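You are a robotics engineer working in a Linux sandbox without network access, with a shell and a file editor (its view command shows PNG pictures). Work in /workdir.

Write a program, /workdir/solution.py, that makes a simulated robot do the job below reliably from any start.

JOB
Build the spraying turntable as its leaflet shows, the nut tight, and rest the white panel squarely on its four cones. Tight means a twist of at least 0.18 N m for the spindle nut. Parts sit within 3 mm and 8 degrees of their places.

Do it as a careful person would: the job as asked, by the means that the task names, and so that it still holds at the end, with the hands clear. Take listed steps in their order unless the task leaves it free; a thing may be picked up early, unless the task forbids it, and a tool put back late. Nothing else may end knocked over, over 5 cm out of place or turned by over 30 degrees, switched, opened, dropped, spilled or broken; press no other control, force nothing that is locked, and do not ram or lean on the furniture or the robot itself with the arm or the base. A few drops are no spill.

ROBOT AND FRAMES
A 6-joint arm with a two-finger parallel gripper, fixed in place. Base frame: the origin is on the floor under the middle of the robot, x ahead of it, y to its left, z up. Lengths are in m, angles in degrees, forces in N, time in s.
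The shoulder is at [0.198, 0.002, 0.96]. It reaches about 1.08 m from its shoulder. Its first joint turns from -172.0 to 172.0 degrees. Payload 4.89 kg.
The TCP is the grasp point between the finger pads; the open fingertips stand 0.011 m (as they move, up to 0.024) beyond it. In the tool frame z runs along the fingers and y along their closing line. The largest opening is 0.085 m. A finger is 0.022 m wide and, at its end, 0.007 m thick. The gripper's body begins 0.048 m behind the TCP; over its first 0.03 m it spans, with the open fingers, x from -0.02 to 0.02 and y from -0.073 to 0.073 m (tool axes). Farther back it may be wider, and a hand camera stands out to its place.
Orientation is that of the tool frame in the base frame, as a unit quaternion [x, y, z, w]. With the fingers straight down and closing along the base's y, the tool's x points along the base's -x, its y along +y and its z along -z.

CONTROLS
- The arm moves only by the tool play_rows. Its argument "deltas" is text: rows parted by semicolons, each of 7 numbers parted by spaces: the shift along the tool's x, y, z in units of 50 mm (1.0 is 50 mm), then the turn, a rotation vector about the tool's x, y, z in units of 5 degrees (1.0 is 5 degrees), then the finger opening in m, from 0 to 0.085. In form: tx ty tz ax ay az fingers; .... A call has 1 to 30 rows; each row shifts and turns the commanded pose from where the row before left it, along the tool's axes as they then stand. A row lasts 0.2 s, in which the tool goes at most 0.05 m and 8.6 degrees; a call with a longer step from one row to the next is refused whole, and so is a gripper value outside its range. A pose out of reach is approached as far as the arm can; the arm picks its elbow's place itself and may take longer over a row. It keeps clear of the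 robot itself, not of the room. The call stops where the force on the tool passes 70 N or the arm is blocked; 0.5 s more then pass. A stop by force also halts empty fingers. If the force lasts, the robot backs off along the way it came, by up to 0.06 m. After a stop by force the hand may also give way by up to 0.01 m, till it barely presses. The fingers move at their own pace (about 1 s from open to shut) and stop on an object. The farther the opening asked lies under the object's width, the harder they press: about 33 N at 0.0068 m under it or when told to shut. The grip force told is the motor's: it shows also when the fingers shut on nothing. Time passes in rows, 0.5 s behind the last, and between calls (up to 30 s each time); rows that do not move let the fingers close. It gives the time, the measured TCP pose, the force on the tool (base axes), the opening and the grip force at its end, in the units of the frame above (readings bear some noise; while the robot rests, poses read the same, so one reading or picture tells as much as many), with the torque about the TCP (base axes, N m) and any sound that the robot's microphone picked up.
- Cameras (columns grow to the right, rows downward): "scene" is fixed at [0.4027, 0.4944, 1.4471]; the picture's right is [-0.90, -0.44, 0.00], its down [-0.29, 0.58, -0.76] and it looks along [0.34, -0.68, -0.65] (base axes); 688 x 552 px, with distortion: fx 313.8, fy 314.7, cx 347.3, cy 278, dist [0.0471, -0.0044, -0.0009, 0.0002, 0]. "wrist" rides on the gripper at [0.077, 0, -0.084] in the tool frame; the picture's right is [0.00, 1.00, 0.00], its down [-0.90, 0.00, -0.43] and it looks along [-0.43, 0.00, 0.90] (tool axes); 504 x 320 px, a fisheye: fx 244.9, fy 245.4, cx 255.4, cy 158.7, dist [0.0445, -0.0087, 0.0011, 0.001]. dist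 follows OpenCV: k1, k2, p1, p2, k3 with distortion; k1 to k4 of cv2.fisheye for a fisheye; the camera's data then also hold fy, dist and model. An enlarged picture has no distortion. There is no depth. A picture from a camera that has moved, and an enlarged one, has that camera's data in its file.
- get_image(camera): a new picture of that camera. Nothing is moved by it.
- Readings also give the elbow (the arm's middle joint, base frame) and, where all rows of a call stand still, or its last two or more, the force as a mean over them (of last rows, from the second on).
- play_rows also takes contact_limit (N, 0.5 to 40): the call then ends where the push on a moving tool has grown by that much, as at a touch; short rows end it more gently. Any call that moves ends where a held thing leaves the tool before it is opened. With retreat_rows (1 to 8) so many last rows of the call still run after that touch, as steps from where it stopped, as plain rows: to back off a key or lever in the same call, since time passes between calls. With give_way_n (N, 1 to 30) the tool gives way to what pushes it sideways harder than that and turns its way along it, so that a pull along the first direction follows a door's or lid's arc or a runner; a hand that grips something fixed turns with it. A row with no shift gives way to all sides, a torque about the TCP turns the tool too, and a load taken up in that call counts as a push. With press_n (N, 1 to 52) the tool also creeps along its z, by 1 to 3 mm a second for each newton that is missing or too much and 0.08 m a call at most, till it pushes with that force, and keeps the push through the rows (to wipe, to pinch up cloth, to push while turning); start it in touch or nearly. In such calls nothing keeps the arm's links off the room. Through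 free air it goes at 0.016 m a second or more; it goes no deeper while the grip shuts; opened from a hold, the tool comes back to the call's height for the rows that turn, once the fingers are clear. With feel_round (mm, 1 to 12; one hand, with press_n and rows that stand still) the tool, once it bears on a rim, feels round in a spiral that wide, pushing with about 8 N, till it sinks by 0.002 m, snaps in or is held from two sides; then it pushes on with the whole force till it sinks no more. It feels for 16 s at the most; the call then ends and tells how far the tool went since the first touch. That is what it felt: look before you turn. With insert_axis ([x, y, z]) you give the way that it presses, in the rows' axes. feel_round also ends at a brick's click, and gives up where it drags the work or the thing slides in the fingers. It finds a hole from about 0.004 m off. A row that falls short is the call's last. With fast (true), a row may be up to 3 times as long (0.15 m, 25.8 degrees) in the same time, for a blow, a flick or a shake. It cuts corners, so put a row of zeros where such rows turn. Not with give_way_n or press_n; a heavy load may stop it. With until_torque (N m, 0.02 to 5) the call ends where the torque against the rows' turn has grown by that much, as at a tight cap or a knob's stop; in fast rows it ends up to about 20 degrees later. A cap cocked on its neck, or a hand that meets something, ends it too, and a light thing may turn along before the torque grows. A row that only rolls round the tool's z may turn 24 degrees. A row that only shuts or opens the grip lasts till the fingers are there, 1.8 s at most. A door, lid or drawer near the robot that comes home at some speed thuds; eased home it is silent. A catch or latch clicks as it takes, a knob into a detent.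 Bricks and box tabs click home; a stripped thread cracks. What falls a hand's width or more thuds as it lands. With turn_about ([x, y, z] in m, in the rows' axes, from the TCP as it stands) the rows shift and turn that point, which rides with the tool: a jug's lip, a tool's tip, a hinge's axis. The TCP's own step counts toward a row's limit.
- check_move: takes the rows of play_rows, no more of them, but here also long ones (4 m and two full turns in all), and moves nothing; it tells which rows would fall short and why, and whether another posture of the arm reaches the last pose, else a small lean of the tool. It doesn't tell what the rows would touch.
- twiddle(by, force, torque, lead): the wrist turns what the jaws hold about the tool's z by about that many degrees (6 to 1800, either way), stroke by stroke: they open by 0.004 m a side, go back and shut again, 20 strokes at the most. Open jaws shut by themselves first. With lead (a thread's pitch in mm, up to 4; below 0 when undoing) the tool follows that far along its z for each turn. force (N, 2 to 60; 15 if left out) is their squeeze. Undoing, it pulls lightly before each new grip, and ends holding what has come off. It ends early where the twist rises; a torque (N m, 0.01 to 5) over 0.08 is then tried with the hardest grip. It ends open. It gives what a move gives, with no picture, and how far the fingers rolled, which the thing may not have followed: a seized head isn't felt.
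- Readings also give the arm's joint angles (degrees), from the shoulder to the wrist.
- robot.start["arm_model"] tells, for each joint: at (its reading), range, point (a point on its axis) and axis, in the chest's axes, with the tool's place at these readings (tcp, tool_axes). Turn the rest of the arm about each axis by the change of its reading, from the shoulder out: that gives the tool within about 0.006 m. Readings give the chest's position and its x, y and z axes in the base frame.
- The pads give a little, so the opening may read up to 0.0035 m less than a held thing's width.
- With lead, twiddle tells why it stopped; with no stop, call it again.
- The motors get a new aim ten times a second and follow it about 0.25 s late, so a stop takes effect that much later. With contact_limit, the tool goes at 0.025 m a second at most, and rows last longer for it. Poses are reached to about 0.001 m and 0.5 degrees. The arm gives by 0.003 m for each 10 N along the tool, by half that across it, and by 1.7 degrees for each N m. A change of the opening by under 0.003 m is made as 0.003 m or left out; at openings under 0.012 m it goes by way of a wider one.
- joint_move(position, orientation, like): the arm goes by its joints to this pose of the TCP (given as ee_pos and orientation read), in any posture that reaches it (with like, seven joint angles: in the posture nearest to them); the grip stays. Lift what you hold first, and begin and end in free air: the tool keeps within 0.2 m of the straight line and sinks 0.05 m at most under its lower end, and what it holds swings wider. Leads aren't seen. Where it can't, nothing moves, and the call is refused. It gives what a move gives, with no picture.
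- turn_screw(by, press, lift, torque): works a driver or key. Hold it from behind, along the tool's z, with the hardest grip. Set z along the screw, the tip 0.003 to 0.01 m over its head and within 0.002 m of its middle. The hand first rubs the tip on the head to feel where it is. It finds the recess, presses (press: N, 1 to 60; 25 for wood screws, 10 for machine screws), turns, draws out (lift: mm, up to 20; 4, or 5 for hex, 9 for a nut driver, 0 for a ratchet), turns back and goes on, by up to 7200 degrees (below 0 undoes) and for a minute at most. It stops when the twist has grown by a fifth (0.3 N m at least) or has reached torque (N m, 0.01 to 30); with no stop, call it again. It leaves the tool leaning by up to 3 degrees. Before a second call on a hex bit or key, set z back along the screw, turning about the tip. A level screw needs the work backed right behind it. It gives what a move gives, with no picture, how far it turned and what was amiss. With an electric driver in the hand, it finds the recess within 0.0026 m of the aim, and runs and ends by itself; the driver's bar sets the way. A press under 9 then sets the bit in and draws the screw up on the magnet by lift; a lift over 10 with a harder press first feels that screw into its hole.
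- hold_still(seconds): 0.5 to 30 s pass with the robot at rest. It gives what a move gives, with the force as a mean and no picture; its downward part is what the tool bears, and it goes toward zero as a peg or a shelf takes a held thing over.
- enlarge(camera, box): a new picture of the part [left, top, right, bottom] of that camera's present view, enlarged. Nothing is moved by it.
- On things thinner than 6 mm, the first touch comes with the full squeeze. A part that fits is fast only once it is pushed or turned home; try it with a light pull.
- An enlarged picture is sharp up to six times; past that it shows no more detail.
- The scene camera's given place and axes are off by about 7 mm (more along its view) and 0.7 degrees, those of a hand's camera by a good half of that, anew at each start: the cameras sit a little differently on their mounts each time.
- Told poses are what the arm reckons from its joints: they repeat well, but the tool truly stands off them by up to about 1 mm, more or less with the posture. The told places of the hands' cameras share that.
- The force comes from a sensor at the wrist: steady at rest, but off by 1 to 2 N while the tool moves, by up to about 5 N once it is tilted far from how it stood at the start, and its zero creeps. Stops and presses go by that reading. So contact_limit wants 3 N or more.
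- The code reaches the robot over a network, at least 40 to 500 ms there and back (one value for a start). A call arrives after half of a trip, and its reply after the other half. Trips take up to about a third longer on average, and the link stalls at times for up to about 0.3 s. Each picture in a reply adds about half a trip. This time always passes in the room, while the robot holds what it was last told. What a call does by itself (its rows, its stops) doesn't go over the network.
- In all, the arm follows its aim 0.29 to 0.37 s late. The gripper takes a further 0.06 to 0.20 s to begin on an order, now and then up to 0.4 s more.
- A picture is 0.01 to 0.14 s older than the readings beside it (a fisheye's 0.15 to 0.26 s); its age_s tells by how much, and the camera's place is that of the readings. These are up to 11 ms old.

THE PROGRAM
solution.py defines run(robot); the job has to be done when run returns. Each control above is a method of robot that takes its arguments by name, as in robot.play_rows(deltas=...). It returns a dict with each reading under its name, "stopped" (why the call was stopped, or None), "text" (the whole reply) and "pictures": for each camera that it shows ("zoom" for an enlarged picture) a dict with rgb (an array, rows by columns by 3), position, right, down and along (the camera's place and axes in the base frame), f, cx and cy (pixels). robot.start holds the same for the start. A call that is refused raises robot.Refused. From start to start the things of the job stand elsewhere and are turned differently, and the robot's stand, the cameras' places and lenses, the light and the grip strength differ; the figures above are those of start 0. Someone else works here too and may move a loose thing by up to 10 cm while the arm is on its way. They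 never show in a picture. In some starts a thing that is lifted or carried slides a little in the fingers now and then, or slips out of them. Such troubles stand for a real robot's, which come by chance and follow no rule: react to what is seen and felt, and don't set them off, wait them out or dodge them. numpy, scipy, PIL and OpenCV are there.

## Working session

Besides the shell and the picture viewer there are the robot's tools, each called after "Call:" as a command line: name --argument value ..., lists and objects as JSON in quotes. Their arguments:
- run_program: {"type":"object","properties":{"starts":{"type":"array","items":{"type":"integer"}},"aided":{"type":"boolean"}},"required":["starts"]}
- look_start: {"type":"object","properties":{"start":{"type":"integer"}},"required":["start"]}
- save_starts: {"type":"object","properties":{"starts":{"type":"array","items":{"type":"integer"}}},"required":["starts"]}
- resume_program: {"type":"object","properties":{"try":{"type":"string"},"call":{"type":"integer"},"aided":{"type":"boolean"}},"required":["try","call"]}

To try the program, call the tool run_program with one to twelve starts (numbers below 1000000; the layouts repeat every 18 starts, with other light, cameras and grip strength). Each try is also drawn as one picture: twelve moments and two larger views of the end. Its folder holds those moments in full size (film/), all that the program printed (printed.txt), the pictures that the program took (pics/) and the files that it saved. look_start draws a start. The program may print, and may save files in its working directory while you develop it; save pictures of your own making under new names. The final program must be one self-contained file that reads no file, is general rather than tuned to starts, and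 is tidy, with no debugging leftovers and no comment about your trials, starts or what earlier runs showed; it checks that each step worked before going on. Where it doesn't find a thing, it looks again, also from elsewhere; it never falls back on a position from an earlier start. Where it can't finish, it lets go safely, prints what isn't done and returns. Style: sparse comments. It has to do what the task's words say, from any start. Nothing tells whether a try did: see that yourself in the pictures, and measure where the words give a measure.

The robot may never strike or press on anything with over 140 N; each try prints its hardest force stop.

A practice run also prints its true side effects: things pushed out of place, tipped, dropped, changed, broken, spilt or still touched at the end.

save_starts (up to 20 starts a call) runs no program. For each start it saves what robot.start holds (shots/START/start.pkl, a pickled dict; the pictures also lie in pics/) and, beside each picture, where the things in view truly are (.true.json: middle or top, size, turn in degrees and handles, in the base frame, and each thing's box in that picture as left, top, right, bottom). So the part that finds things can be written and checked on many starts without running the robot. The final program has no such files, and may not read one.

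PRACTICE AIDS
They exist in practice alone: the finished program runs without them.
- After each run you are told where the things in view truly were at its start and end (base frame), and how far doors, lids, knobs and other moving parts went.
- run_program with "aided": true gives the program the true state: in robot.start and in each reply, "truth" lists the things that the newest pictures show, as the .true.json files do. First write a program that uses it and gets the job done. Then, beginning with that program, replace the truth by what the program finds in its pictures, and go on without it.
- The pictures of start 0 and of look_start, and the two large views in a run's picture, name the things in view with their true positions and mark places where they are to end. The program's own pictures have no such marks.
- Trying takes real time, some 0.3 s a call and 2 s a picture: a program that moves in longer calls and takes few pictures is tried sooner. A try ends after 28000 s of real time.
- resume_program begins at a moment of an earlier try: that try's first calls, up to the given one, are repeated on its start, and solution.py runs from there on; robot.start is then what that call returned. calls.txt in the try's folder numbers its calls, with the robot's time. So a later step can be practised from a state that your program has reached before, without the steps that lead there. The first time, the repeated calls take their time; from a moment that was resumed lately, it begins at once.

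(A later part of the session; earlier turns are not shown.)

```bash
cd /workdir; cat src/c_parts.py src/d_arm.py src/z_dev.py
```

```text
# Telling the parts

Palette = namedtuple('Palette', 'board base')
SURE = 0.55
TILTS = {'caster': (25, 50, 90, 140), 'bush': (25, 99), 'platter': (8, 18), 'collar': (20, 40, 65, 90),
         'nut': (20, 40, 65, 90, 140, 175), 'cone': (25, 90, 108), 'panel': (12,)}


class Thing:
    """A part at a pose, and how well the pictures matched it."""

    def __init__(self, kind, pose, match=0.0):
        self.kind, self.shape, self.pose, self.match = kind, SHAPES[kind], pose, match

    @property
    def middle(self):
        return apply(self.pose, UP * self.shape.height / 2)

    @property
    def skin(self):
        return apply(self.pose, self.shape.skin)

    def touches(self, other):
        """Whether the two would overlap, and so cannot both be real."""
        return any(a.shape.holds(apply(inv(a.pose), b.middle + grid(6 * MM, 6 * MM, 6 * MM))).any()
                   or norm(a.middle - b.middle) < 18 * MM for a, b in ((self, other), (other, self)))

    def tidied(self):
        """The same part, right way up if both faces are alike and with a round one's y axis level."""
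        pose, centre = self.pose, frame(UP * self.shape.height / 2)
        if self.kind in ('collar', 'panel') and pose[2, 2] < 0:
            pose = pose @ centre @ frame(turn=(np.pi, 0, 0)) @ inv(centre)
        if tilt(pose) < 4 * DEG:
            pose = upright(self.middle, heading(pose) * (self.kind in FLAT)) @ inv(centre)
        elif self.kind not in FLAT:
            pose = tipped(pose[:3, 3], np.arctan2(pose[1, 2], pose[0, 2]), tilt(pose))
        return Thing(self.kind, pose, self.match)


def likeliest(things, count=1):
    return sorted(things, key=lambda thing: -thing.match)[:count]


def distinct(things):
    kept = []
    for thing in sorted(things, key=lambda thing: (thing.kind not in FLAT, -thing.match)):
        if not any(thing.touches(other) for other in kept):
            kept.append(thing)
    return kept


def colour_suits(kind, pose, view, palette):
    """The tones of the board and the base in `palette` stand in for a white balance."""
    shape = SHAPES[kind]
    points, _ = outline(shape, pose, view, whole=True)
    hull = cv2.convexHull(view.pixel(apply(pose, points)).astype(np.float32))[:, 0]
    middle = (hull.min(axis=0) + hull.max(axis=0)) / 2
    tones = view.sample(view.tones, middle + (hull - middle) * np.array([0.2, 0.45, 0.7])[:, None, None])
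    if np.percentile((tones - palette.base) @ (1, 0, -1), 75) < 0.17:
        return False
    _, green, blue = np.median(tones[-1], axis=0)
    yellow = green - blue - palette.board @ (0, 1, -1)
    if kind in ('cone', 'nut'):
        return yellow > 0.12 or (kind == 'nut' and green > np.log(250))
    if kind == 'panel':
        out = circle(np.arange(4) * 90 * DEG)[:, None]
        sides = (out + np.cross(UP, out) * np.linspace(-0.7, 0.7, 5)[:, None] + UP) * shape.half
        beside = view.sample(view.tones, view.pixel(apply(pose, sides + out * 14 * MM)))[..., 2]
        return yellow < -0.05 and blue > np.median(beside, axis=1).max() + 0.05
    return yellow < 0.2


def busy_spots(view, level):
    """Places at that height where edges of many directions meet, as they do on any small part."""
    field = edge_field(cv2.GaussianBlur(view.tones, (0, 0), 1), 0.07)
    ahead = view.rays(view.size[None] / 2)[0]
    blur = 7 * MM / view.grain(view.eye + ahead * (level - view.eye[2]) / ahead[2])
    busy = cv2.GaussianBlur(norm(field, axis=2), (0, 0), blur) - norm(cv2.GaussianBlur(field, (0, 0), blur), axis=2)
    peaks = (busy > 0.12) & (busy == cv2.dilate(busy, np.ones((int(4 * blur) | 1,) * 2)))
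    pixels = np.argwhere(peaks)[:, ::-1].astype(float)
    if not len(pixels):
        return []
    rays = view.rays(pixels)
    spots = view.eye + rays * (level - view.eye[2]) / rays[:, 2:]
    return [spot for spot in spots if view.shows(spot + grid(15 * MM, 15 * MM, 15 * MM)).all()]


def on_ray(shape, view, spot, floor, attitude=np.eye(4)):
    """The shape resting on the floor in that attitude, with its middle on the camera's ray to the spot."""
    pose = attitude @ frame(-UP * shape.height / 2)
    level = floor - apply(pose, shape.skin)[:, 2].min()
    return shifted(pose, view.eye + (spot - view.eye) * (level - view.eye[2]) / (spot[2] - view.eye[2]))


def standing_part(kinds, view, spot, floor, palette):
    """The small part that stands at the spot, as a list of one or none."""
    found = []
    for kind in kinds:
        shape = SHAPES[kind]
        guess, = seek(shape, [on_ray(shape, view, spot, floor)], view, grid(0.016, 0.016, 1.2 * MM), 1.2 * MM)
        if colour_suits(kind, guess, view, palette):
            found.append(Thing(kind, *fit(shape, guess, [view], (2, 2, 1))))
    return [thing for thing in likeliest(found) if thing.match > SURE]


def part_anyhow(kind, views, spot, floor, palette, covers=()):
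    """The part near the spot in whatever attitude fits the views best, as a list of one or none."""
    shape, first, guesses, found = SHAPES[kind], views[0], [], []
    size = max(shape.radius, shape.height / 2)
    step = size / 25 + 0.6 * MM
    spins = np.arange(0, 180, 8) * DEG if kind in FLAT else [0.0]
    for angle in np.array([0, *TILTS[kind]]) * DEG:
        ways = np.arange(0, 360 if angle else 1, 90 if kind in FLAT else 10) * DEG
        poses = [on_ray(shape, first, spot, floor, upright((0, 0, 0), spin) @ frame(turn=circle(way) * angle))
                 for spin in spins for way in ways]
        guesses += seek(shape, poses, first, grid(*[size / 2 + 0.01] * 2, step), step, count=3 * len(views), most=60)
    for pose in guesses:
        pose, match = fit(shape, pose, [first], (3, 3, 3), (8, 8, 8), 1.5 * step, covers)
        if len(views) > 1:
            ray = apply(pose, UP * shape.height / 2) - first.eye
            pose, = seek(shape, [pose], views[1], ray / norm(ray) * np.arange(-45, 20)[:, None] * MM, 2 * MM, covers)
            for reach in (2 * step, step):
                pose, match = fit(shape, pose, views, (3, 3, 3), (8, 8, 8), reach, covers)
        if match > 0.2 and colour_suits(kind, pose, first, palette):
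            found.append(Thing(kind, pose, match).tidied())
    return likeliest(found)


def flat_parts(kind, view, places, palette):
    """Candidates for the platter or the panel among the places."""
    shape, middle = SHAPES[kind], places.mean(axis=0)
    yaws = np.arange(0, 180, 6) * DEG if kind == 'panel' else [0.0]
    scores = np.array([rate(shape, upright(middle, yaw), view, places - middle, 5 * MM, most=60) for yaw in yaws])
    found = []
    for _ in range(4):
        turn, place = np.unravel_index(scores.argmax(), scores.shape)
        scores[:, norm(places - places[place], axis=1) < 0.04] = -1
        spins = np.arange(-4, 5, 2) if kind == 'panel' else np.arange(0, 180, 5)
        guess, = seek(shape, [upright(places[place], yaws[turn] + spin * DEG) for spin in spins], view,
                      grid(6 * MM, 6 * MM, 2 * MM), 2 * MM, most=150)
        pose, match = fit(shape, guess, [view], (4, 4, 1), (0, 0, 3), 3 * MM)
        if match > 0.4 and colour_suits(kind, pose, view, palette):
            found.append(Thing(kind, pose, match))
    return found


# Moving

def hand_boxes(gap):
    """The hand as boxes (middles and half sizes) in the tool frame."""
    side, tip = gap / 2 / MM, fingertip(gap) / MM
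    spans = [((-20, 20), (-73, 73), (-95, -48)),
             ((-40, 40), (-42, 42), (-190, -85)),
             ((-55, 55), (-55, 55), (-300, -190)),
             ((62, 98), (-16, 16), (-125, -78)),
             ((-57, -35), (-20, 20), (-125, -84))]
    for sign in (-1, 1):
        for width, thick, low, high in ((11, 8, 0, 7), (11, 14, 7, 38), (19, 40, 38, 72)):
            spans.append(((-width, width), sorted((sign * side, sign * (side + thick))), (tip - high, tip - low)))
    spans = np.array(spans) * MM
    return spans.mean(axis=2), np.ptp(spans, axis=2) / 2


def hand_corners(gap):
    middles, halves = hand_boxes(gap)
    return (middles[:, None] + halves[:, None] * list(itertools.product((-1, 1), repeat=3))).reshape(-1, 3)


def clearance(tool, gap, points):
    middles, halves = hand_boxes(gap)
    local = apply(inv(tool), points)
    local = local[(np.abs(local[:, :2]).max(axis=1) < 0.11) & (local[:, 2] < 0.04)]
    return norm(np.maximum(np.abs(local[:, None] - middles) - halves, 0), axis=2).min(initial=1.0)


class Arm:
    """Rows add to the commanded pose, so that is tracked here as `aim`."""

    OPEN = 0.085
    REACH = 0.903
    WRIST = 0.242
    GIVE = 0.35 * MM

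    def __init__(self, robot):
        self.robot, self.state = robot, robot.start
        self.aim, self.gap = self.pose, self.OPEN
        self.mount = np.eye(4)
        self.fisheye = View(robot.start['pictures']['wrist'], self.mount, self.pose, self.gap)
        self.shoulder = np.add(robot.start['chest position'], robot.start['arm_model']['point'][0])

    @property
    def pose(self):
        return frame(self.state['ee_pos'], Rotation.from_quat(self.state['orientation']).as_rotvec())

    @property
    def opening(self):
        return self.state['finger_gap']

    def overreach(self, pose):
        return norm(apply(pose, -UP * self.WRIST) - self.shoulder) - self.REACH

    def within_reach(self, pose):
        """The pose, drawn level towards the robot as far as needed."""
        for _ in range(4):
            inward = (self.shoulder - pose[:3, 3]) * (1, 1, 0)
            pose = shifted(pose, inward / norm(inward) * max(0.0, self.overreach(pose)))
        return pose

    def wrist_height(self, pose):
        """The height of the forearm's end, which dips when the hand points outwards."""
        wrist = apply(pose, -UP * self.WRIST)
        outward = (wrist - self.shoulder) * (1, 1, 0)
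        return wrist[2] - 0.1 * max(0.0, np.sin(np.arctan2(pose[:3, 2] @ outward / norm(outward), -pose[2, 2])))

    def steps(self, start, end, pace, eased=False, swing=8 * DEG):
        """Poses along a straight line, turning the way that the last joint allows."""
        bearing = self.state['joint angles'][0] * DEG
        yaws = [bearing + wrap(heading(pose) - bearing) for pose in (start, end)]
        leans = [Rotation.from_matrix((upright((0, 0, 0), -yaw) @ pose)[:3, :3]) for yaw, pose in zip(yaws, (start, end))]
        lean = (leans[1] * leans[0].inv()).as_rotvec()
        length = max(norm(end[:3, 3] - start[:3, 3]) / pace, (abs(yaws[1] - yaws[0]) + norm(lean)) / swing)
        count = max(1, int(np.ceil(length * (1.5 if eased else 1))))
        for share in np.arange(1, count + 1) / count:
            if eased:
                share = share * share * (3 - 2 * share)
            pos = start[:3, 3] + share * (end[:3, 3] - start[:3, 3])
            turn = Rotation.from_rotvec(lean * share) * leans[0]
            yield upright(pos, yaws[0] + share * (yaws[1] - yaws[0])) @ frame(turn=turn.as_rotvec())

    def path(self, goals, *pacing):
        poses = [self.aim]
        for goal in goals:
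            poses += self.steps(poses[-1], goal, *pacing)
        return poses

    def rows(self, poses):
        rows = []
        for step in (inv(a) @ b for a, b in zip(poses, poses[1:])):
            turn = Rotation.from_matrix(step[:3, :3]).as_rotvec(degrees=True)
            rows.append(' '.join(f'{value:.5f}' for value in (*step[:3, 3] / 0.05, *turn / 5, self.gap)))
        return '; '.join(rows)

    def can_move(self, *goals):
        reply = self.robot.check_move(deltas=self.rows(self.path(goals, 0.2, False, 45 * DEG)))
        note('check', reply['text'][:400])
        return 'every row is in reach' in reply['text']

    def move(self, *goals, gap=None, **options):
        """Goes through the poses in straight lines; False if it was stopped on the way."""
        self.gap = self.gap if gap is None else gap
        poses = self.path(goals, 0.045, not options)
        for first in range(0, len(poses) - 1, 30):
            leg = poses[first:first + 31]
            self.state = self.robot.play_rows(deltas=self.rows(leg), **options)
            self.aim = leg[-1]
            if self.state['stopped'] or norm(self.pose[:3, 3] - self.aim[:3, 3]) > 12 * MM:
                self.halted(leg)
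                return False
        return True

    def halted(self, leg):
        """After a stop the commanded pose lies on the rows' line, as far along as the tool got."""
        line = [pose for a, b in zip(leg, leg[1:]) for pose in self.steps(a, b, 0.25 * MM)]
        here = self.pose
        self.aim = min(line, key=lambda pose: norm(pose[:3, 3] - here[:3, 3]))
        if norm(self.aim[:3, 3] - here[:3, 3]) > 3 * MM:
            self.aim = here

    def grip(self, gap):
        self.move(self.aim, gap=gap)

    def press(self, force, **options):
        """Pushes along the fingers for a moment, then takes the push off."""
        self.move(*[self.aim] * 8, press_n=force, **options)
        self.aim = self.pose @ frame(UP * force * self.GIVE)
        self.move(self.pose)

    def rest(self, seconds=0.5):
        """Comes to rest in free air, so that the next move makes up for this one's error."""
        self.state = self.robot.hold_still(seconds=seconds)
        self.aim = self.pose

    def look(self):
        return View(self.robot.get_image(camera='wrist')['pictures']['wrist'], self.mount, self.pose, self.opening)

    def zoom(self, points):
        """An enlarged picture that holds the points."""
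        camera = self.pose @ inv(self.fisheye.tool) @ self.fisheye.camera
        size = self.fisheye.size
        pixels = np.clip(project(self.fisheye.lens, camera, points), 0, size)
        middle = (pixels.min(axis=0) + pixels.max(axis=0)) / 2
        half = np.maximum(np.ptp(pixels, axis=0) / 2, 20)
        box = np.r_[np.maximum(middle - half, 0), np.minimum(middle + half, size)]
        reply = self.robot.enlarge(camera='wrist', box=[int(round(edge)) for edge in box])
        return View(reply['pictures']['zoom'], self.mount, self.pose, self.opening)

    def close_up(self, thing, margin):
        ring = circle(np.arange(12) * 30 * DEG) * (thing.shape.radius + margin)
        ends = min(margin, 6 * MM)
        return self.zoom(apply(thing.pose, np.vstack([ring - UP * ends, ring + UP * (thing.shape.height + ends)])))


# ---- development only
import pickle, traceback, os, time
LOG, MARKS, DEV = [], [], {}
def fmt(x):
    if isinstance(x, Thing):
        return '\n    %s %s %.2f' % (x.kind, fmt(x.pose), x.match)
    if isinstance(x, np.ndarray) and x.shape == (4, 4):
        return '[%.1f %.1f %.1f | ' % tuple(x[:3, 3] * 1000) + '%.1f %.1f %.1f]' % tuple(Rotation.from_matrix(x[:3, :3]).as_rotvec(degrees=True))
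    if isinstance(x, np.ndarray) and x.shape == (3,):
        return '(%.2f %.2f %.2f)' % tuple(x * 1000)
    if isinstance(x, (float, np.floating)):
        return '%.4g' % x
    return str(x)
def note(*a, seen=None):
    arm = DEV.get('arm')
    tag = ''
    if seen:
        view, shape, pose = seen
        im = cv2.convertScaleAbs(view.rgb[:, :, ::-1], alpha=min(2.5, 130 / view.rgb.mean()))
        for u, v in view.pixel(apply(pose, outline(shape, pose, view)[0])):
            cv2.circle(im, (int(u * 16), int(v * 16)), 12, (0, 0, 255), -1, cv2.LINE_AA, 4)
        MARKS.append(0); tag = '#%d' % len(MARKS)
        cv2.putText(im, tag + ' ' + str(a[0]), (5, 20), 0, 0.7, (255, 255, 0), 2)
        cv2.imwrite('m%03d.jpg' % len(MARKS), im)
        tag += ' v%d' % getattr(view, 'index', -1)
    with open('notes.txt', 'a') as f:
        print('%6.1f' % (arm.state['clock'] if arm else 0), *[fmt(x) for x in a], tag, file=f)
def sounds(arm):
    return [l for l in arm.state['text'].split('\n') if not l.startswith(('clock', 'ee_pos', 'orientation', 'force', 'mean force', 'ft_torque', 'finger_gap', 'grip_force', 'joint', 'elbow', 'chest'))]
_vinit = View.__init__
def _logged(self, picture, mount, tool, gap):
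    _vinit(self, picture, mount, tool, gap)
    self.index = len(LOG)
    p = {k: v for k, v in picture.items() if k != 'rgb'}
    p['jpg'] = cv2.imencode('.jpg', picture['rgb'], [cv2.IMWRITE_JPEG_QUALITY, 97, cv2.IMWRITE_JPEG_SAMPLING_FACTOR, cv2.IMWRITE_JPEG_SAMPLING_FACTOR_444])[1]
    LOG.append(('', p, tool, gap, None))
View.__init__ = _logged
_jinit = Job.__init__
def _job(self, robot):
    _jinit(self, robot); DEV['arm'] = self.arm; DEV['job'] = self
Job.__init__ = _job
_run = run
def run(robot):
    t0 = time.process_time()
    try:
        _run(robot)
    except BaseException:
        note(traceback.format_exc())
    job = DEV['job']
    pickle.dump(dict(log=LOG, mount=job.arm.mount, base=job.base, wood=job.palette and tuple(job.palette)), open('log.pkl', 'wb'))
    print('cpu %.0f' % (time.process_time() - t0), 'built', len(job.built))
```

```bash
cd /workdir; cat src/e_job.py
```

```text
# The job

# How many; width in the fingers; heights of the grip and the fingertips over the part's foot;
# height of its seat over the board; how far it slides to get there. All in mm, in the leaflet's order.
Spec = namedtuple('Spec', 'count width grip tips seat way')
KIT = {
    'caster': Spec(5, 22, 13, 8, 16, 7),
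    'bush': Spec(1, 18, 36, 20, 16, 76),
    'platter': Spec(1, 36.4, 18, 10.5, 41, 51),
    'collar': Spec(1, 28, 5, 1.5, 68, 24),
    'nut': Spec(1, 30, 10, 4, 83, 9),
    'cone': Spec(4, 22, 14, 4, 49.5, 11),
    'panel': Spec(1, 56, 9, 2, 99.5, 0),
}
NUT_HOME, NUT_PITCH, NUT_TORQUE = 76 * MM, 1.25, 0.26
BOARD = np.array([(-0.175, -0.425), (0.155, 0.425)])
BOARD_THICKNESS = 9 * MM
TRAVEL = 0.118
LEANS = (-40 * DEG, 58 * DEG)


class Job:
    def __init__(self, robot):
        self.robot, self.arm = robot, Arm(robot)
        self.base = self.palette = None
        self.loose, self.built = [], []
        self.held = None  # posed in the tool frame
        self.tight = False

    @property
    def floor(self):
        return self.base[2, 3]

    def ground(self, points):
        """The height of the board, or beside it of the table."""
        flat = apply(inv(self.base), points)[..., :2]
        beside = np.any((flat < BOARD[0] - 4 * MM) | (flat > BOARD[1] + 4 * MM), axis=-1)
        return self.floor - BOARD_THICKNESS * beside

    def placed(self, kind):
        return [thing for thing in self.built if thing.kind == kind]

    def wanted(self, kind):
        return KIT[kind].count - len(self.placed(kind))

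    def seats(self, kind):
        """The free seats for that part, the farthest first."""
        if kind in ('cone', 'panel'):
            carriers, spots = [thing.pose for thing in self.placed('platter')], PEGS if kind == 'cone' else [(0, 0)]
        else:
            carriers, spots = [self.base], SOCKETS if kind == 'caster' else [(0, 0)]
        seats = [upright([*apply(carrier, [*np.multiply(spot, MM), 0])[:2], self.floor + KIT[kind].seat * MM],
                         heading(carrier) + np.pi / 2 * (kind == 'platter')) for carrier in carriers for spot in spots]
        return sorted((seat for seat in seats if all(apart(seat, thing.pose) > 0.015 for thing in self.placed(kind))),
                      key=lambda seat: -seat[0, 3])

    # Keeping clear

    def obstacles(self, without=None):
        leaflets = grid(0.12, 0.5, 0.015) @ [(0.4, 0, 1), (0, 1, 0), (0, 0, 0)] + (0.22, 0, 0.12)
        edges = [np.linspace((x, BOARD[0, 1], 0), (x, BOARD[1, 1], 0), 300) for x in BOARD[:, 0]]
        things = [thing.skin for thing in self.loose + self.built if thing is not without]
        return apply(self.base, np.vstack([leaflets, BASE.skin])), apply(self.base, np.vstack(edges)), things

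    def room(self, tool, gap, points):
        return clearance(tool, gap, points)

    def bulk(self, tool):
        points = hand_corners(self.arm.gap)
        return apply(tool, np.vstack([points, self.held.skin]) if self.held else points)

    def lifted(self, tool, height=TRAVEL):
        return shifted(tool, UP * (self.floor + height - self.bulk(tool)[:, 2].min()))

    def workable(self, tool):
        return (abs(heading(tool)) < 106 * DEG and self.arm.overreach(self.lifted(tool)) < 0
                and self.arm.wrist_height(tool) > self.floor + 0.11)

    def go(self, *goals, **options):
        """Moves, and makes sure that what was held still is."""
        done = self.arm.move(*goals, **options)
        if not done and not options:
            note('STOPPED', sounds(self.arm), self.arm.opening)
            self.arm.rest(1)
        self.check_grip()
        if not done and not options:
            raise Setback('the arm was stopped on its way')
        return done

    def check_grip(self):
        if self.held and self.arm.opening < (KIT[self.held.kind].width - 6) * MM:
            note('LOST', sounds(self.arm), self.arm.pose)
            kind, self.held = self.held.kind, None
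            raise Setback(f'the {kind} slipped out')

    def rise(self, height=TRAVEL):
        if self.bulk(self.arm.aim)[:, 2].min() < self.floor + height - 2 * MM:
            self.go(self.lifted(self.arm.aim, height))

    def travel(self, tool, height=TRAVEL, gap=None):
        """Goes over everything on the board, to above the pose with its lowest point at `height`."""
        self.rise()
        if gap is not None and abs(gap - self.arm.gap) > MM:
            self.arm.grip(gap)
        self.go(*[self.lifted(tool, level) for level in dict.fromkeys((TRAVEL, height))])
        self.arm.rest()

    def approach(self, tool, *heights):
        """Comes down on the pose in stages, between the fingers' planes; False at a touch."""
        way = UP - tool[:3, 1] * tool[2, 1]
        for height in heights:
            if not self.go(shifted(tool, way / way[2] * height), contact_limit=5):
                note('touch', sounds(self.arm), self.arm.pose)
                return False
            self.arm.rest()
        return True

    # Getting the bearings

    def hover(self, pose):
        self.go(self.arm.within_reach(pose))
        self.arm.rest()

    def find_base(self):
        arm = self.arm
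        high = max(arm.aim[2, 3], arm.shoulder[2] + 0.2)
        for bearing in np.array([0, -35, 35, -70, 70]) * DEG:
            self.go(shifted(arm.aim, UP * (high - arm.aim[2, 3])))
            self.hover(hand([*(arm.shoulder + 0.5 * circle(bearing))[:2], high], bearing))
            rough = blue_disc(arm.look())
            if rough is not None:
                self.hover(hand(rough + UP * 0.22))
                rough = blue_disc(arm.look())
            if rough is not None and self.calibrate(rough):
                return
        raise Trouble('the turntable base was not found')

    def calibrate(self, rough):
        """Views from several sides give both the base's pose and the camera's true place on the hand."""
        arm, sightings = self.arm, []
        guesses = [upright(rough, yaw * DEG) for yaw in range(-36, 36, 3)]
        for offset, yaw, lean in (((0, 0, 160), 0, 0), ((50, 0, 150), 0, 20), ((0, 20, 150), 80, 0),
                                  ((-90, 0, 140), 0, -25), ((0, -20, 150), -80, 0), ((0, 70, 150), 0, 0)):
            self.hover(hand(rough + np.multiply(offset, MM), yaw * DEG, lean * DEG))
            view = arm.zoom(rough + UP * 0.016 + circle(np.arange(12) * 30 * DEG) * 0.097)
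            pose, = seek(BASE, guesses, view, grid(0.02, 0.02, 1.5 * MM), 2 * MM)
            for reach in (3 * MM, 1.5 * MM):
                pose, match = fit(BASE, pose, [view], (5, 5, 5), (0.5, 0.5, 3), reach)
            if match > 0.5:
                sightings.append((view, pose))
                guesses = [sightings[0][1]]
        pose = calibrate(sightings, arm.mount) if len(sightings) >= 5 else None
        if pose is None:
            return False
        self.base = upright(pose[:3, 3], wrap(heading(pose), 72 * DEG))
        view = sightings[0][0]
        rings = [apply(self.base, circle(np.arange(60) * 6 * DEG) * radius + UP * 0.014) for radius in (0.093, 0.03)]
        self.palette = Palette(*np.median(view.sample(view.tones, view.pixel(rings)), axis=1))
        note('BASE', self.base, arm.mount, self.palette, len(sightings))
        return True

    # Finding the parts

    def support(self, spot):
        """The height of what a part at that spot would rest on."""
        if norm((spot - self.base[:3, 3])[:2]) > BASE.radius:
            return self.ground(spot)
        return self.floor + KIT['cone' if self.placed('platter') else 'bush'].seat * MM

    def spots(self, view):
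        found = busy_spots(view, self.floor + 12 * MM)
        return [spot for spot in found if -0.25 < apply(inv(self.base), spot)[0] < 0.16]

    def standing_parts(self, view, spots):
        kinds = [kind for kind in KIT if kind not in FLAT and self.wanted(kind)]
        return [thing for spot in spots if norm((spot - self.base[:3, 3])[:2]) > 0.098
                for thing in standing_part(kinds, view, spot, self.ground(spot), self.palette)]

    def survey(self, nudge=0.0):
        """Looks over the whole board, then more closely for whatever is not standing on it."""
        arm, small, flat, leads = self.arm, [], [], []
        self.rise()
        arm.grip(arm.OPEN)
        here = apply(inv(self.base), arm.aim[:3, 3])[1]
        for aside in np.array([-0.32, 0.0, 0.32]) * (-1 if here > 0 else 1):
            self.hover(hand(apply(self.base, (-0.07 + nudge, 0.9 * aside + nudge, 0.33))))
            kinds = [kind for kind in FLAT if self.wanted(kind)]
            if kinds:
                view = arm.look()
                places = apply(self.base, grid(0.17, 0.17, 5 * MM) + (-0.02, aside, 0))
                places = places[norm(places - self.base[:3, 3], axis=1) > 0.1]
                flat += [thing for kind in kinds for thing in flat_parts(kind, view, places, self.palette)]
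            for tile in itertools.product((-0.135, 0.07), (aside - 0.08, aside + 0.08), (0.02,)):
                view = arm.zoom(apply(self.base, tile + grid(0.13, 0.11, 0.01)))
                spots = self.spots(view)
                small += self.standing_parts(view, spots)
                leads += [(view, spot) for spot in spots]
        found = distinct(small + [thing for kind in FLAT for thing in likeliest(t for t in flat if t.kind == kind)])
        self.loose = [thing for kind in KIT for thing in likeliest((t for t in found if t.kind == kind), self.wanted(kind))]
        note('survey', *self.loose)
        for kind in KIT:
            if kind not in FLAT and self.missing(kind):
                self.search(kind, leads)

    def missing(self, kind):
        return self.wanted(kind) - sum(thing.kind == kind for thing in self.loose)

    def is_new(self, thing):
        return not any(thing.touches(other) for other in self.loose + self.built)

    def search(self, kind, leads):
        known = [thing.middle for thing in self.loose + self.built if thing.kind not in FLAT]
        hints = [thing for view, spot in leads if all(norm((spot - middle)[:2]) > 0.02 for middle in known)
                 for thing in part_anyhow(kind, [view], spot, self.support(spot), self.palette) if self.is_new(thing)]
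        note('hints', len(leads), *likeliest(distinct(hints), 6))
        for hint in likeliest(distinct(hints), 6):
            if self.missing(kind):
                self.loose += [thing for thing in self.examine(hint) if self.is_new(thing)]

    def covers(self):
        return [(thing.shape, thing.pose) for thing in self.built] + [(BASE, self.base)]

    def examine(self, hint):
        """Looks closely from two sides for the part near where it is thought to be."""
        arm, views = self.arm, []
        size = 1.3 * max(hint.shape.radius, hint.shape.height / 2) + 0.015
        for yaw in np.array([-50, 50]) * DEG:
            self.travel(arm.within_reach(self.lifted(hand(hint.middle, yaw))), gap=arm.OPEN)
            views.append(arm.zoom(hint.middle + circle(np.arange(8) * 45 * DEG) * size))
        found = part_anyhow(hint.kind, views, hint.middle, self.support(hint.middle), self.palette, self.covers())
        note('examine', *found, seen=found and (views[0], hint.shape, found[0].pose))
        note('examine', seen=found and (views[1], hint.shape, found[0].pose))
        return [thing for thing in found if thing.match > SURE - 0.03]

    def measure(self, thing, view, margin, spin):
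        """Refines a part's pose if the view shows it within `margin` and `spin` degrees; False if not."""
        shape, level = thing.shape, tilt(thing.pose) < DEG
        yaws = np.arange(-spin, spin + 1, 2) * DEG if thing.kind in FLAT else [0.0]
        step = shape.radius / 50 + 0.6 * MM
        guess, = seek(shape, [thing.pose @ upright((0, 0, 0), yaw) for yaw in yaws], view,
                      grid(margin, margin, step), step, most=300 if thing.kind in FLAT else 90)
        turn = (0, 0, 2 * (thing.kind in FLAT)) if level else (2, 2, 3)
        pose, match = fit(shape, guess, [view], (2, 2, 0.4), turn, covers=self.covers())
        note('measure', thing.kind, pose, match, (pose - thing.pose)[:3, 3], seen=(view, shape, pose))
        if match < SURE - 0.1 * (not level) or not colour_suits(thing.kind, pose, view, self.palette):
            return False
        thing.pose = pose
        return True

    def follow_platter(self):
        """The platter turns freely, so its pegs are measured anew."""
        (old,), cones = self.placed('platter'), self.placed('cone')
        shape = platter([any(norm(apply(old.pose, [*peg * MM, 0])[:2] - cone.middle[:2]) < 0.015 for cone in cones)
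                         for peg in PEGS])
        for yaw in np.array([0, 60, -60]) * DEG:
            self.travel(hand(old.middle + circle(yaw) * 0.03, yaw), gap=self.arm.OPEN)
            view = self.arm.close_up(old, 4 * MM)
            guess, = seek(shape, [old.pose @ upright((0, 0, 0), turn * DEG) for turn in range(-90, 90)], view,
                          np.zeros((1, 3)), 1.5 * MM, most=2000)
            pose, match = fit(shape, guess, [view], (0.5, 0.5, 0.3), (0, 0, 2))
            note('platter', (heading(pose) - heading(old.pose)) / DEG, (pose - old.pose)[:3, 3], match, seen=(view, shape, pose))
            if match > SURE:
                turned = upright(old.pose[:3, 3], heading(pose)) @ inv(old.pose)
                for thing in [old, *cones]:
                    thing.pose = turned @ thing.pose
                return
        raise Setback('the pegs were not seen')

    # Picking up

    def grasps(self, thing):
        """Tool poses that hold the part across its middle, each with what speaks against it."""
        spec = KIT[thing.kind]
        leans = np.linspace(*LEANS, 50)[::2]
        if tilt(thing.pose) > 115 * DEG:
            leans = np.r_[leans - np.pi / 2, leans + np.pi / 2]
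        ways = [(0.0, spec.grip - spec.tips)] + [(lean, depth) for lean in leans for depth in (7, 4.5, 2.5)]
        for yaw in np.arange(0, 360, 180 if thing.kind == 'panel' else 15) * DEG:
            for lean, depth in ways:
                tool = thing.pose @ hand(UP * spec.grip * MM, yaw, lean)
                tool = tool @ frame(UP * (depth * MM - fingertip(spec.width * MM)))
                jut = max(0.0, depth * np.cos(lean) + 11 * abs(np.sin(lean)) + 1 - spec.grip)
                slant = np.pi - tilt(tool)
                yield tool, (12 * (lean != 0) + 6 * abs(lean) + 14 * slant + 40 * abs(tool[2, 1]) + 2 * abs(heading(tool))
                             + abs(spec.grip - spec.tips - depth) + 0.7 * jut) * MM

    def best_grasp(self, thing):
        width = KIT[thing.kind].width * MM
        fixed, edges, things = self.obstacles(without=thing)
        points, rated = np.vstack([fixed, *things]), []
        for tool, cost in sorted(self.grasps(thing), key=lambda grasp: grasp[1]):
            corners = apply(tool, hand_corners(width))
            if self.workable(tool) and (corners[:, 2] - self.ground(corners)).min() > 0.8 * MM:
                room = clearance(tool, width + 14 * MM, points)
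                if room > 1.5 * MM and clearance(tool, width, edges) > 0.8 * MM:
                    rated.append((cost - min(room, 10 * MM), tool))
            if len(rated) >= 25:
                break
        for _, tool in sorted(rated, key=lambda entry: entry[0]):
            if self.arm.can_move(self.lifted(self.arm.aim), self.lifted(tool), tool):
                return tool
        raise Setback(f'the {thing.kind} cannot be reached')

    def pick(self, thing):
        arm, width = self.arm, KIT[thing.kind].width * MM
        self.travel(self.best_grasp(thing), gap=width + 14 * MM)
        view = arm.close_up(thing, 0.015 if thing.kind in FLAT else 0.05)
        if not self.measure(thing, view, 0.015, 90 if thing.kind == 'platter' else 10):
            found = self.examine(thing)
            if not found:
                raise Setback(f'the {thing.kind} is no longer there')
            thing.pose = found[0].pose
        self.loose += [other for other in self.standing_parts(view, self.spots(view)) if self.is_new(other)]
        tool = self.best_grasp(thing)
        grasp = inv(thing.pose) @ tool
        self.travel(tool, self.bulk(tool)[:, 2].min() - self.floor + 0.055, gap=width + 14 * MM)
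        if not self.measure(thing, arm.close_up(thing, 6 * MM), 5 * MM, 2):
            raise Setback(f'the {thing.kind} is no longer there')
        tool = thing.pose @ grasp
        if not self.approach(tool, 0.05, 8 * MM, 0):
            raise Setback(f'the fingers met something beside the {thing.kind}')
        arm.grip(width - 11 * MM)
        note('gripped', arm.opening, arm.state['grip_force'], arm.state['force'], arm.pose, (arm.pose - tool)[:3, 3])
        if abs(arm.opening - width + MM) > 3.5 * MM:
            arm.grip(width + 14 * MM)
            raise Setback(f'the {thing.kind} was missed')
        self.loose.remove(thing)
        guess = Thing(thing.kind, thing.pose)
        view = arm.close_up(guess, 6 * MM)
        turn = (0, 0.3, 0) if tilt(thing.pose) < DEG else (3, 3, 3)
        pose, match = fit(thing.shape, thing.pose, [view], (1, 1.5, 0.2), turn, axes=arm.pose[:3, :3])
        self.held = Thing(thing.kind, inv(arm.pose) @ pose, match)
        note('hold', self.held.pose, (pose - thing.pose)[:3, 3], match, seen=(view, thing.shape, pose))

    def check_hold(self):
        """Looks whether the part has slid or turned in the fingers."""
        arm, held = self.arm, self.held
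        self.check_grip()
        shape, axes = held.shape, arm.pose[:3, :3]
        was = Thing(held.kind, arm.pose @ held.pose)
        view = arm.close_up(was, 10 * MM)
        pose, match = fit(shape, was.pose, [view], (2, 0.3, 2), (0.3, 5, 0.3), axes=axes)
        if match < held.match - 0.12:
            pad = frame(arm.pose[:3, 3] + axes[:, 2] * 0.015)
            turned = [pad @ frame(turn=axes[:, 1] * angle * DEG) @ inv(pad) @ was.pose for angle in range(-40, 41, 5)]
            shifts = grid(0.012, 0.012, MM) @ axes.T[[0, 2, 1]]
            others = [fit(shape, guess, [view], (2, 0.5, 2), (1, 5, 1), axes=axes)
                      for guess in seek(shape, turned, view, shifts, 1.5 * MM, count=4)]
            pose, match = max([(pose, match), *others], key=lambda entry: entry[1])
        change = np.abs(view.pixel(apply(pose, shape.skin)) - view.pixel(was.skin)).max() * view.grain(was.middle)
        note('SLID' if change > MM else 'held ', '%.1f' % (change / MM), inv(arm.pose) @ pose @ inv(held.pose), match, arm.opening, seen=(view, shape, pose))
        if change > MM and match > 0.4:
            self.held = Thing(held.kind, inv(arm.pose) @ pose, match)

    @property
    def slant(self):
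        """The lean of the hand at which the held part is upright."""
        return np.arctan2(self.held.pose[0, 2], -self.held.pose[2, 2])

    def set_down(self):
        """Puts the held part on a free piece of the board, upright if the hand can lean so far."""
        arm, held, lean = self.arm, self.held, self.slant
        if abs(lean - np.clip(lean, *LEANS)) > 20 * DEG:
            lean -= np.sign(lean) * np.pi / 2
        fixed, _, things = self.obstacles()
        points, radius = np.vstack([fixed, *things]), held.shape.radius
        spots = apply(self.base, grid(0.13 - radius, 0.39 - radius, 0.025) - (0.02, 0, 0))
        rooms = np.array([norm((points - spot)[:, :2], axis=1).min() - radius for spot in spots])
        costs = 0.03 * norm(spots - arm.aim[:3, 3], axis=1) - np.minimum(rooms, 0.05)
        rated = []
        for index in [index for index in np.argsort(costs) if rooms[index] > 0.01][:30]:
            for yaw in np.arange(-90, 91, 30) * DEG:
                tool = hand((0, 0, 0), yaw, np.clip(lean, *LEANS))
                tool = self.lifted(shifted(tool, spots[index] - apply(tool, held.middle)), 0)
                if self.workable(tool) and self.workable(hand(spots[index] + UP * 0.03)):
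                    room = clearance(tool, arm.opening + 14 * MM, points)
                    if room > 4 * MM:
                        rated.append((costs[index] - min(room, 0.02) + 0.002 * abs(yaw), tool))
        for _, tool in sorted(rated, key=lambda entry: entry[0]):
            if arm.can_move(self.lifted(arm.aim), self.lifted(tool), tool):
                self.travel(tool, 0.02)
                self.approach(tool, -3 * MM)
                note('set down', self.slant / DEG, arm.pose @ held.pose)
                thing = Thing(held.kind, arm.pose @ held.pose).tidied()
                self.let_go()
                self.loose.append(self.settled(thing))
                return
        raise Trouble(f'there is no room to set the {held.kind} down')

    def settled(self, thing):
        """Where a part that was let go a little askew or a little high is expected to rest."""
        pose = thing.pose if tilt(thing.pose) > 30 * DEG else upright(thing.pose[:3, 3], heading(thing.pose))
        return Thing(thing.kind, shifted(pose, UP * (self.floor - apply(pose, thing.shape.skin)[:, 2].min())))

    def let_go(self):
        width, self.held = KIT[self.held.kind].width * MM, None
        self.arm.grip(width + 10 * MM)

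    # Putting in place

    def turned_seat(self, seat):
        """The seat, turned about its axis to where the hand has the most room."""
        held, rated = self.held, []
        fixed, _, things = self.obstacles()
        points = np.vstack([fixed, *things])
        for turn in np.arange(0, 360, 180 if held.kind in FLAT else 10) * DEG:
            tool = seat @ upright((0, 0, 0), turn) @ inv(held.pose)
            above = points[points[:, 2] > apply(tool, hand_corners(self.arm.opening))[:, 2].min()]
            room = clearance(tool, self.arm.opening + 10 * MM, above)
            rated.append((min(room, 10 * MM) - 0.002 * abs(heading(tool)) + self.workable(tool), tool @ held.pose))
        return max(rated, key=lambda entry: entry[0])[1]

    def insert(self, seat):
        """Lowers the held part till it is home, feeling round if it bears on a rim."""
        arm, way = self.arm, KIT[self.held.kind].way * MM

        def to_go():
            return (arm.pose @ self.held.pose - seat)[2, 3]

        for feel in ({}, {'feel_round': 3}, {'feel_round': 6}):
            self.approach(seat @ inv(self.held.pose), way + 10 * MM, way + 4 * MM)
            note('near', (arm.pose @ self.held.pose - seat)[:3, 3], arm.state['force'])
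            tool = seat @ inv(self.held.pose)
            for _ in range(4):
                self.go(shifted(tool, -UP * 3 * MM), contact_limit=5)
                before = to_go()
                note('down', (arm.pose @ self.held.pose - seat)[:3, 3], arm.state['force'])
                if before > 1.5 * MM:
                    arm.press(8, **feel)
                    self.check_grip()
                    note('pressed', feel, (arm.pose @ self.held.pose - seat)[:3, 3], arm.state['force'])
                if to_go() < 1.5 * MM:
                    return True
                if before - to_go() < MM:
                    break
                tool = shifted(arm.aim, -UP * to_go())
            self.check_hold()
            if to_go() < 3.5 * MM:
                return True
            self.go(shifted(arm.aim, UP * (way + 10 * MM - to_go())), contact_limit=15)
        return False

    def install(self):
        arm, kind = self.arm, self.held.kind
        spec = KIT[kind]
        if abs(self.slant) < 6 * DEG or kind == 'panel':
            seat = self.turned_seat(self.seats(kind)[0])
            self.travel(seat @ inv(self.held.pose), (spec.seat + spec.way + 20) * MM)
            self.check_hold()
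            if (abs(self.slant) < 10 * DEG or kind == 'panel') and self.insert(seat):
                self.let_go()
                self.confirm(Thing(kind, seat))
                return
        self.set_down()

    def sits(self, thing):
        """Looks from above whether the part is at that pose."""
        self.rise(thing.pose[2, 3] + thing.shape.height - self.floor + 0.012)
        self.arm.rest()
        view = self.arm.close_up(thing, 8 * MM)
        turn = (0, 0, 2 * (thing.kind in FLAT))
        covers = [cover for cover in self.covers() if cover[0] is not thing.shape or thing.kind == 'cone']
        pose, match = fit(thing.shape, thing.pose, [view], (2, 2, 2), turn, 3 * MM, covers)
        off = np.abs(apply(pose, thing.shape.skin) - thing.skin).max()
        note('sits', thing.kind, (pose - thing.pose)[:3, 3], off * 1000, match, seen=(view, thing.shape, pose))
        return match > SURE and off < 2.2 * MM

    def confirm(self, thing):
        if self.sits(thing):
            self.built.append(thing)
            return
        found = self.examine(thing)
        if not found:
            raise Setback(f'the {thing.kind} is not on its seat')
        self.loose += found

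    def claim(self, thing):
        """Counts a loose part as built if it already is on a seat."""
        for seat in self.seats(thing.kind):
            square = thing.kind != 'panel' or abs(wrap(heading(thing.pose) - heading(seat), np.pi)) < 3 * DEG
            if norm((thing.pose - seat)[:3, 3]) < 2.5 * MM and tilt(thing.pose) < DEG and square:
                self.loose.remove(thing)
                self.built.append(Thing(thing.kind, upright(seat[:3, 3], heading(thing.pose))))
                return True
        return False

    def tighten(self):
        arm, spec, (nut,) = self.arm, KIT['nut'], self.placed('nut')
        tool = hand(nut.pose[:3, 3] + UP * (spec.tips * MM + fingertip(spec.width * MM)))
        self.travel(tool, gap=(spec.width + 10) * MM)
        if not self.approach(tool, 0.015, 0):
            raise Setback('the fingers did not get round the nut')
        for _ in range(6):
            arm.state = self.robot.twiddle(by=1800, torque=NUT_TORQUE, lead=NUT_PITCH)
            note('twiddle', (arm.pose - tool)[:3, 3], sounds(arm), arm.state['stopped'])
            if arm.state['stopped']:
                break
        twisted = 'twist' in (arm.state['stopped'] or '')
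        arm.gap = arm.opening
        arm.rest()
        home = Thing('nut', upright([*nut.pose[:2, 3], self.floor + NUT_HOME]))
        self.tight = self.sits(home) and twisted
        if not self.tight:
            raise Setback('the nut did not go tight')
        nut.pose = home.pose

    def next_step(self):
        """The first of the leaflet's steps that is still open, or None."""
        for kind in KIT:
            if self.wanted(kind):
                return kind
            if kind == 'nut' and not self.tight:
                return 'tightening'
        return None

    def fit_one(self, kind):
        if kind in ('cone', 'panel'):
            self.follow_platter()
        for nudge in (0.04, -0.04):
            if self.missing(kind) == self.wanted(kind):
                self.survey(nudge)
        things = [thing for thing in self.loose if thing.kind == kind]
        if not things:
            raise Trouble(f'the {kind} was not found')
        thing = min(things, key=lambda thing: apart(thing.pose, self.base))
        if not self.claim(thing):
            self.pick(thing)
            self.install()

    def build(self):
        self.find_base()
        self.survey()
        for _ in range(40):
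            step = self.next_step()
            if step is None:
                self.rise(0.2)
                return
            try:
                self.tighten() if step == 'tightening' else self.fit_one(step)
            except Setback as setback:
                note('SETBACK', setback)
                DEV['setbacks'] = DEV.get('setbacks', 0) + 1
                if DEV['setbacks'] > 3:
                    raise
                if self.held:
                    self.set_down()
                self.survey()
        raise Trouble('too many tries')


def run(robot):
    Job(robot).build()
```

```bash
cd /workdir; sed -n '/ 231.9 examine/,/ 341.9/p' runs/011_start10/notes.txt | cut -c1-200; cat off.py mont.py; ls runs/011_start10 | head -20
```

```text
 231.9 examine 
    collar [435.8 43.8 747.3 | 57.9 0.1 -170.2] 0.87 #11 v49
 231.9 examine #12 v50
 231.9 check every row is in reach 
 240.9 measure caster [486.9 -138.3 747.3 | 0.0 0.0 0.0] 0.8318 (0.07 -0.21 -0.07) #13 v51
 240.9 check every row is in reach 
 244.0 measure caster [487.0 -138.1 747.3 | 0.0 0.0 0.0] 0.8799 (0.15 0.20 -0.05) #14 v52
 253.4 gripped 0.022 29.3 [0.2, -0.2, 0.7] [487.2 -138.8 779.1 | -23.5 178.1 -0.2] (0.18 -0.71 -0.14) 
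 253.4 hold [0.6 0.6 31.8 | 23.5 -178.1 0.2] (-0.36 -0.35 -0.01) 0.3711 #15 v53
 259.0 SLID 2.5 [-0.6 -0.3 -0.8 | -0.0 7.0 0.0] 0.2978 0.022 #16 v54
 263.6 near (-0.08 -0.31 11.36) [0.1, -0.3, 0.3] 
 264.8 down (0.32 -0.31 6.56) [0.2, 0.0, 0.2] 
 268.1 pressed {} (0.14 -0.08 6.46) [0.6, -1.0, 3.4] 
 268.1 SLID 2.8 [-1.3 -0.4 0.4 | -0.1 7.5 0.0] 0.3381 0.022 #17 v55
 273.5 near (-0.54 0.41 11.76) [-0.4, -0.1, -0.2] 
 274.8 down (-0.43 0.46 5.56) [-1.3, 0.8, 0.1] 
 283.7 pressed {'feel_round': 3} (-1.04 1.41 3.07) [-0.4, -0.3, -0.4] 
 284.9 down (-1.14 1.61 0.17) [0.1, -0.5, -0.1] 
 288.1 sits caster (-0.22 -0.00 -0.59) 0.5918 0.8787 #18 v56
 288.1 check every row is in reach 
 293.5 measure caster [581.1 -254.9 747.3 | 0.0 0.0 0.0] 0.8704 (0.53 -0.40 -0.05) #19 v57
 293.5 check every row is in reach 
 297.1 measure caster [580.9 -255.0 747.1 | 0.0 0.0 0.0] 0.8679 (-0.18 -0.08 -0.12) #20 v58
 306.4 gripped 0.022 29.4 [0.0, -0.6, 0.6] [581.4 -255.3 779.4 | 24.1 -178.3 -0.2] (0.48 -0.34 0.27) 
 306.4 hold [0.3 -0.9 32.3 | -24.1 178.3 0.2] (0.40 -1.23 -0.04) 0.8183 #21 v59
 312.2 held  0.4 [-0.4 -0.3 0.4 | -0.0 0.2 0.0] 0.797 0.022 #22 v60
 316.8 near (-1.14 0.52 11.32) [-0.4, -0.3, -0.3] 
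 318.4 down (0.36 0.02 -0.28) [-0.9, -0.2, 0.2] 
 321.8 sits caster (0.64 -0.57 -0.44) 0.6398 0.8633 #23 v61
 321.8 check every row is in reach 
 328.3 measure caster [599.7 -306.0 747.1 | 0.0 0.0 0.0] 0.8675 (0.06 -0.63 -0.10) #24 v62
 328.3 check every row is in reach 
 331.4 measure caster [599.9 -305.9 747.0 | 0.0 0.0 0.0] 0.8334 (0.18 0.19 -0.11) #25 v63
 340.6 gripped 0.0104 0.1 [-0.2, -0.6, 0.2] [599.8 -305.3 779.2 | -0.2 -180.0 0.5] (-0.05 0.55 0.19) 
 341.9 SETBACK the caster was missed 
import pickle, glob, sys, time
from mont import mont
import numpy as np
np.set_printoptions(suppress=True, precision=2, linewidth=200)
for f in sorted(glob.glob('/workdir/src/[abcd]_*.py')): exec(open(f).read())
def load(run):
    d=pickle.load(open(glob.glob(f'/workdir/runs/{run}*/log.pkl')[0],'rb'))
    def view(i):
        _,p,tool,gap,_=d['log'][i]
        return View(dict(p,rgb=cv2.imdecode(p['jpg'],1)),d['mount'],tool,gap)
    d['view']=view
    if isinstance(d['wood'],tuple): d['wood']=Palette(*d['wood'])
    return d
def draw(view,items=(),gain=None,covers=()):
    g=gain or min(2.5,140/view.rgb.mean())
    im=cv2.convertScaleAbs(view.rgb[:,:,::-1],alpha=g)
    for shape,pose in items:
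        P,_=outline(shape,pose,view,covers)
        for u,v in view.pixel(apply(pose,P)): cv2.circle(im,(int(u*16),int(v*16)),8,(0,0,255),-1,cv2.LINE_AA,4)
    return im

def fmt(x):
    return '[%.2f %.2f %.2f | ' % tuple(x[:3, 3] * 1000) + '%.2f %.2f %.2f]' % tuple(Rotation.from_matrix(x[:3, :3]).as_rotvec(degrees=True))
import sys, cv2, numpy as np
def mont(files, out, cols=3, w=None):
    ims=[cv2.imread(f) if isinstance(f,str) else f for f in files]
    if w: ims=[cv2.resize(i,(w,int(i.shape[0]*w/i.shape[1])),interpolation=cv2.INTER_AREA if i.shape[1]>w else cv2.INTER_CUBIC) for i in ims]
    H=max(i.shape[0] for i in ims); W=max(i.shape[1] for i in ims)
    rows=(len(ims)+cols-1)//cols
    M=np.zeros((rows*H,cols*W,3),np.uint8)
    for k,i in enumerate(ims):
        M[k//cols*H:k//cols*H+i.shape[0],k%cols*W:k%cols*W+i.shape[1]]=i
    cv2.imwrite(out,M)
if __name__=='__main__':
    mont(sys.argv[4:],sys.argv[1],int(sys.argv[2]),int(sys.argv[3]) or None)
calls.txt
film
film.png
log.pkl
m001.jpg
m002.jpg
m003.jpg
m004.jpg
m005.jpg
m006.jpg
m007.jpg
m008.jpg
m009.jpg
m010.jpg
m011.jpg
m012.jpg
m013.jpg
m014.jpg
m015.jpg
m016.jpg
```

```bash
cd /workdir; python3 mont.py o.png 3 480 runs/011_start10/m01[4-8].jpg runs/011_start10/m021.jpg; grep -h " hold " runs/011*/notes.txt | awk '{print $(NF-2)}' | sort -n | tr '\n' ' '
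```

```text
0.3201 0.3711 0.4492 0.6522 0.6828 0.7085 0.7202 0.7208 0.7248 0.7484 0.7516 0.7549 0.7554 0.7556 0.7607 0.7629 0.7649 0.7688 0.7696 0.7729 0.7757 0.7778 0.7778 0.7794 0.7806 0.781 0.7812 0.7814 0.7818 0.7819 0.782 0.7871 0.7877 0.793 0.7955 0.7973 0.7977 0.8005 0.8061 0.8116 0.8117 0.8132 0.8153 0.8169 0.8181 0.8183 0.8224 0.8227 0.8241 0.8242 0.8257 0.8282 0.8283 0.8344 0.8364 0.8369 0.8389 0.8397 0.84 0.8422 0.8442 0.8463 0.8484 0.8493 0.8495 0.8507 0.8563 0.8605 0.8673 0.8687 0.8691 0.8755 0.8796 0.8829 0.8836 0.8841 0.8845 0.8849 0.8897 0.892 0.893 0.8956 0.9064 0.9114 0.9166 0.9168 0.9176 0.9186 0.9193 0.9339 0.9363 0.9372 0.9442 
```

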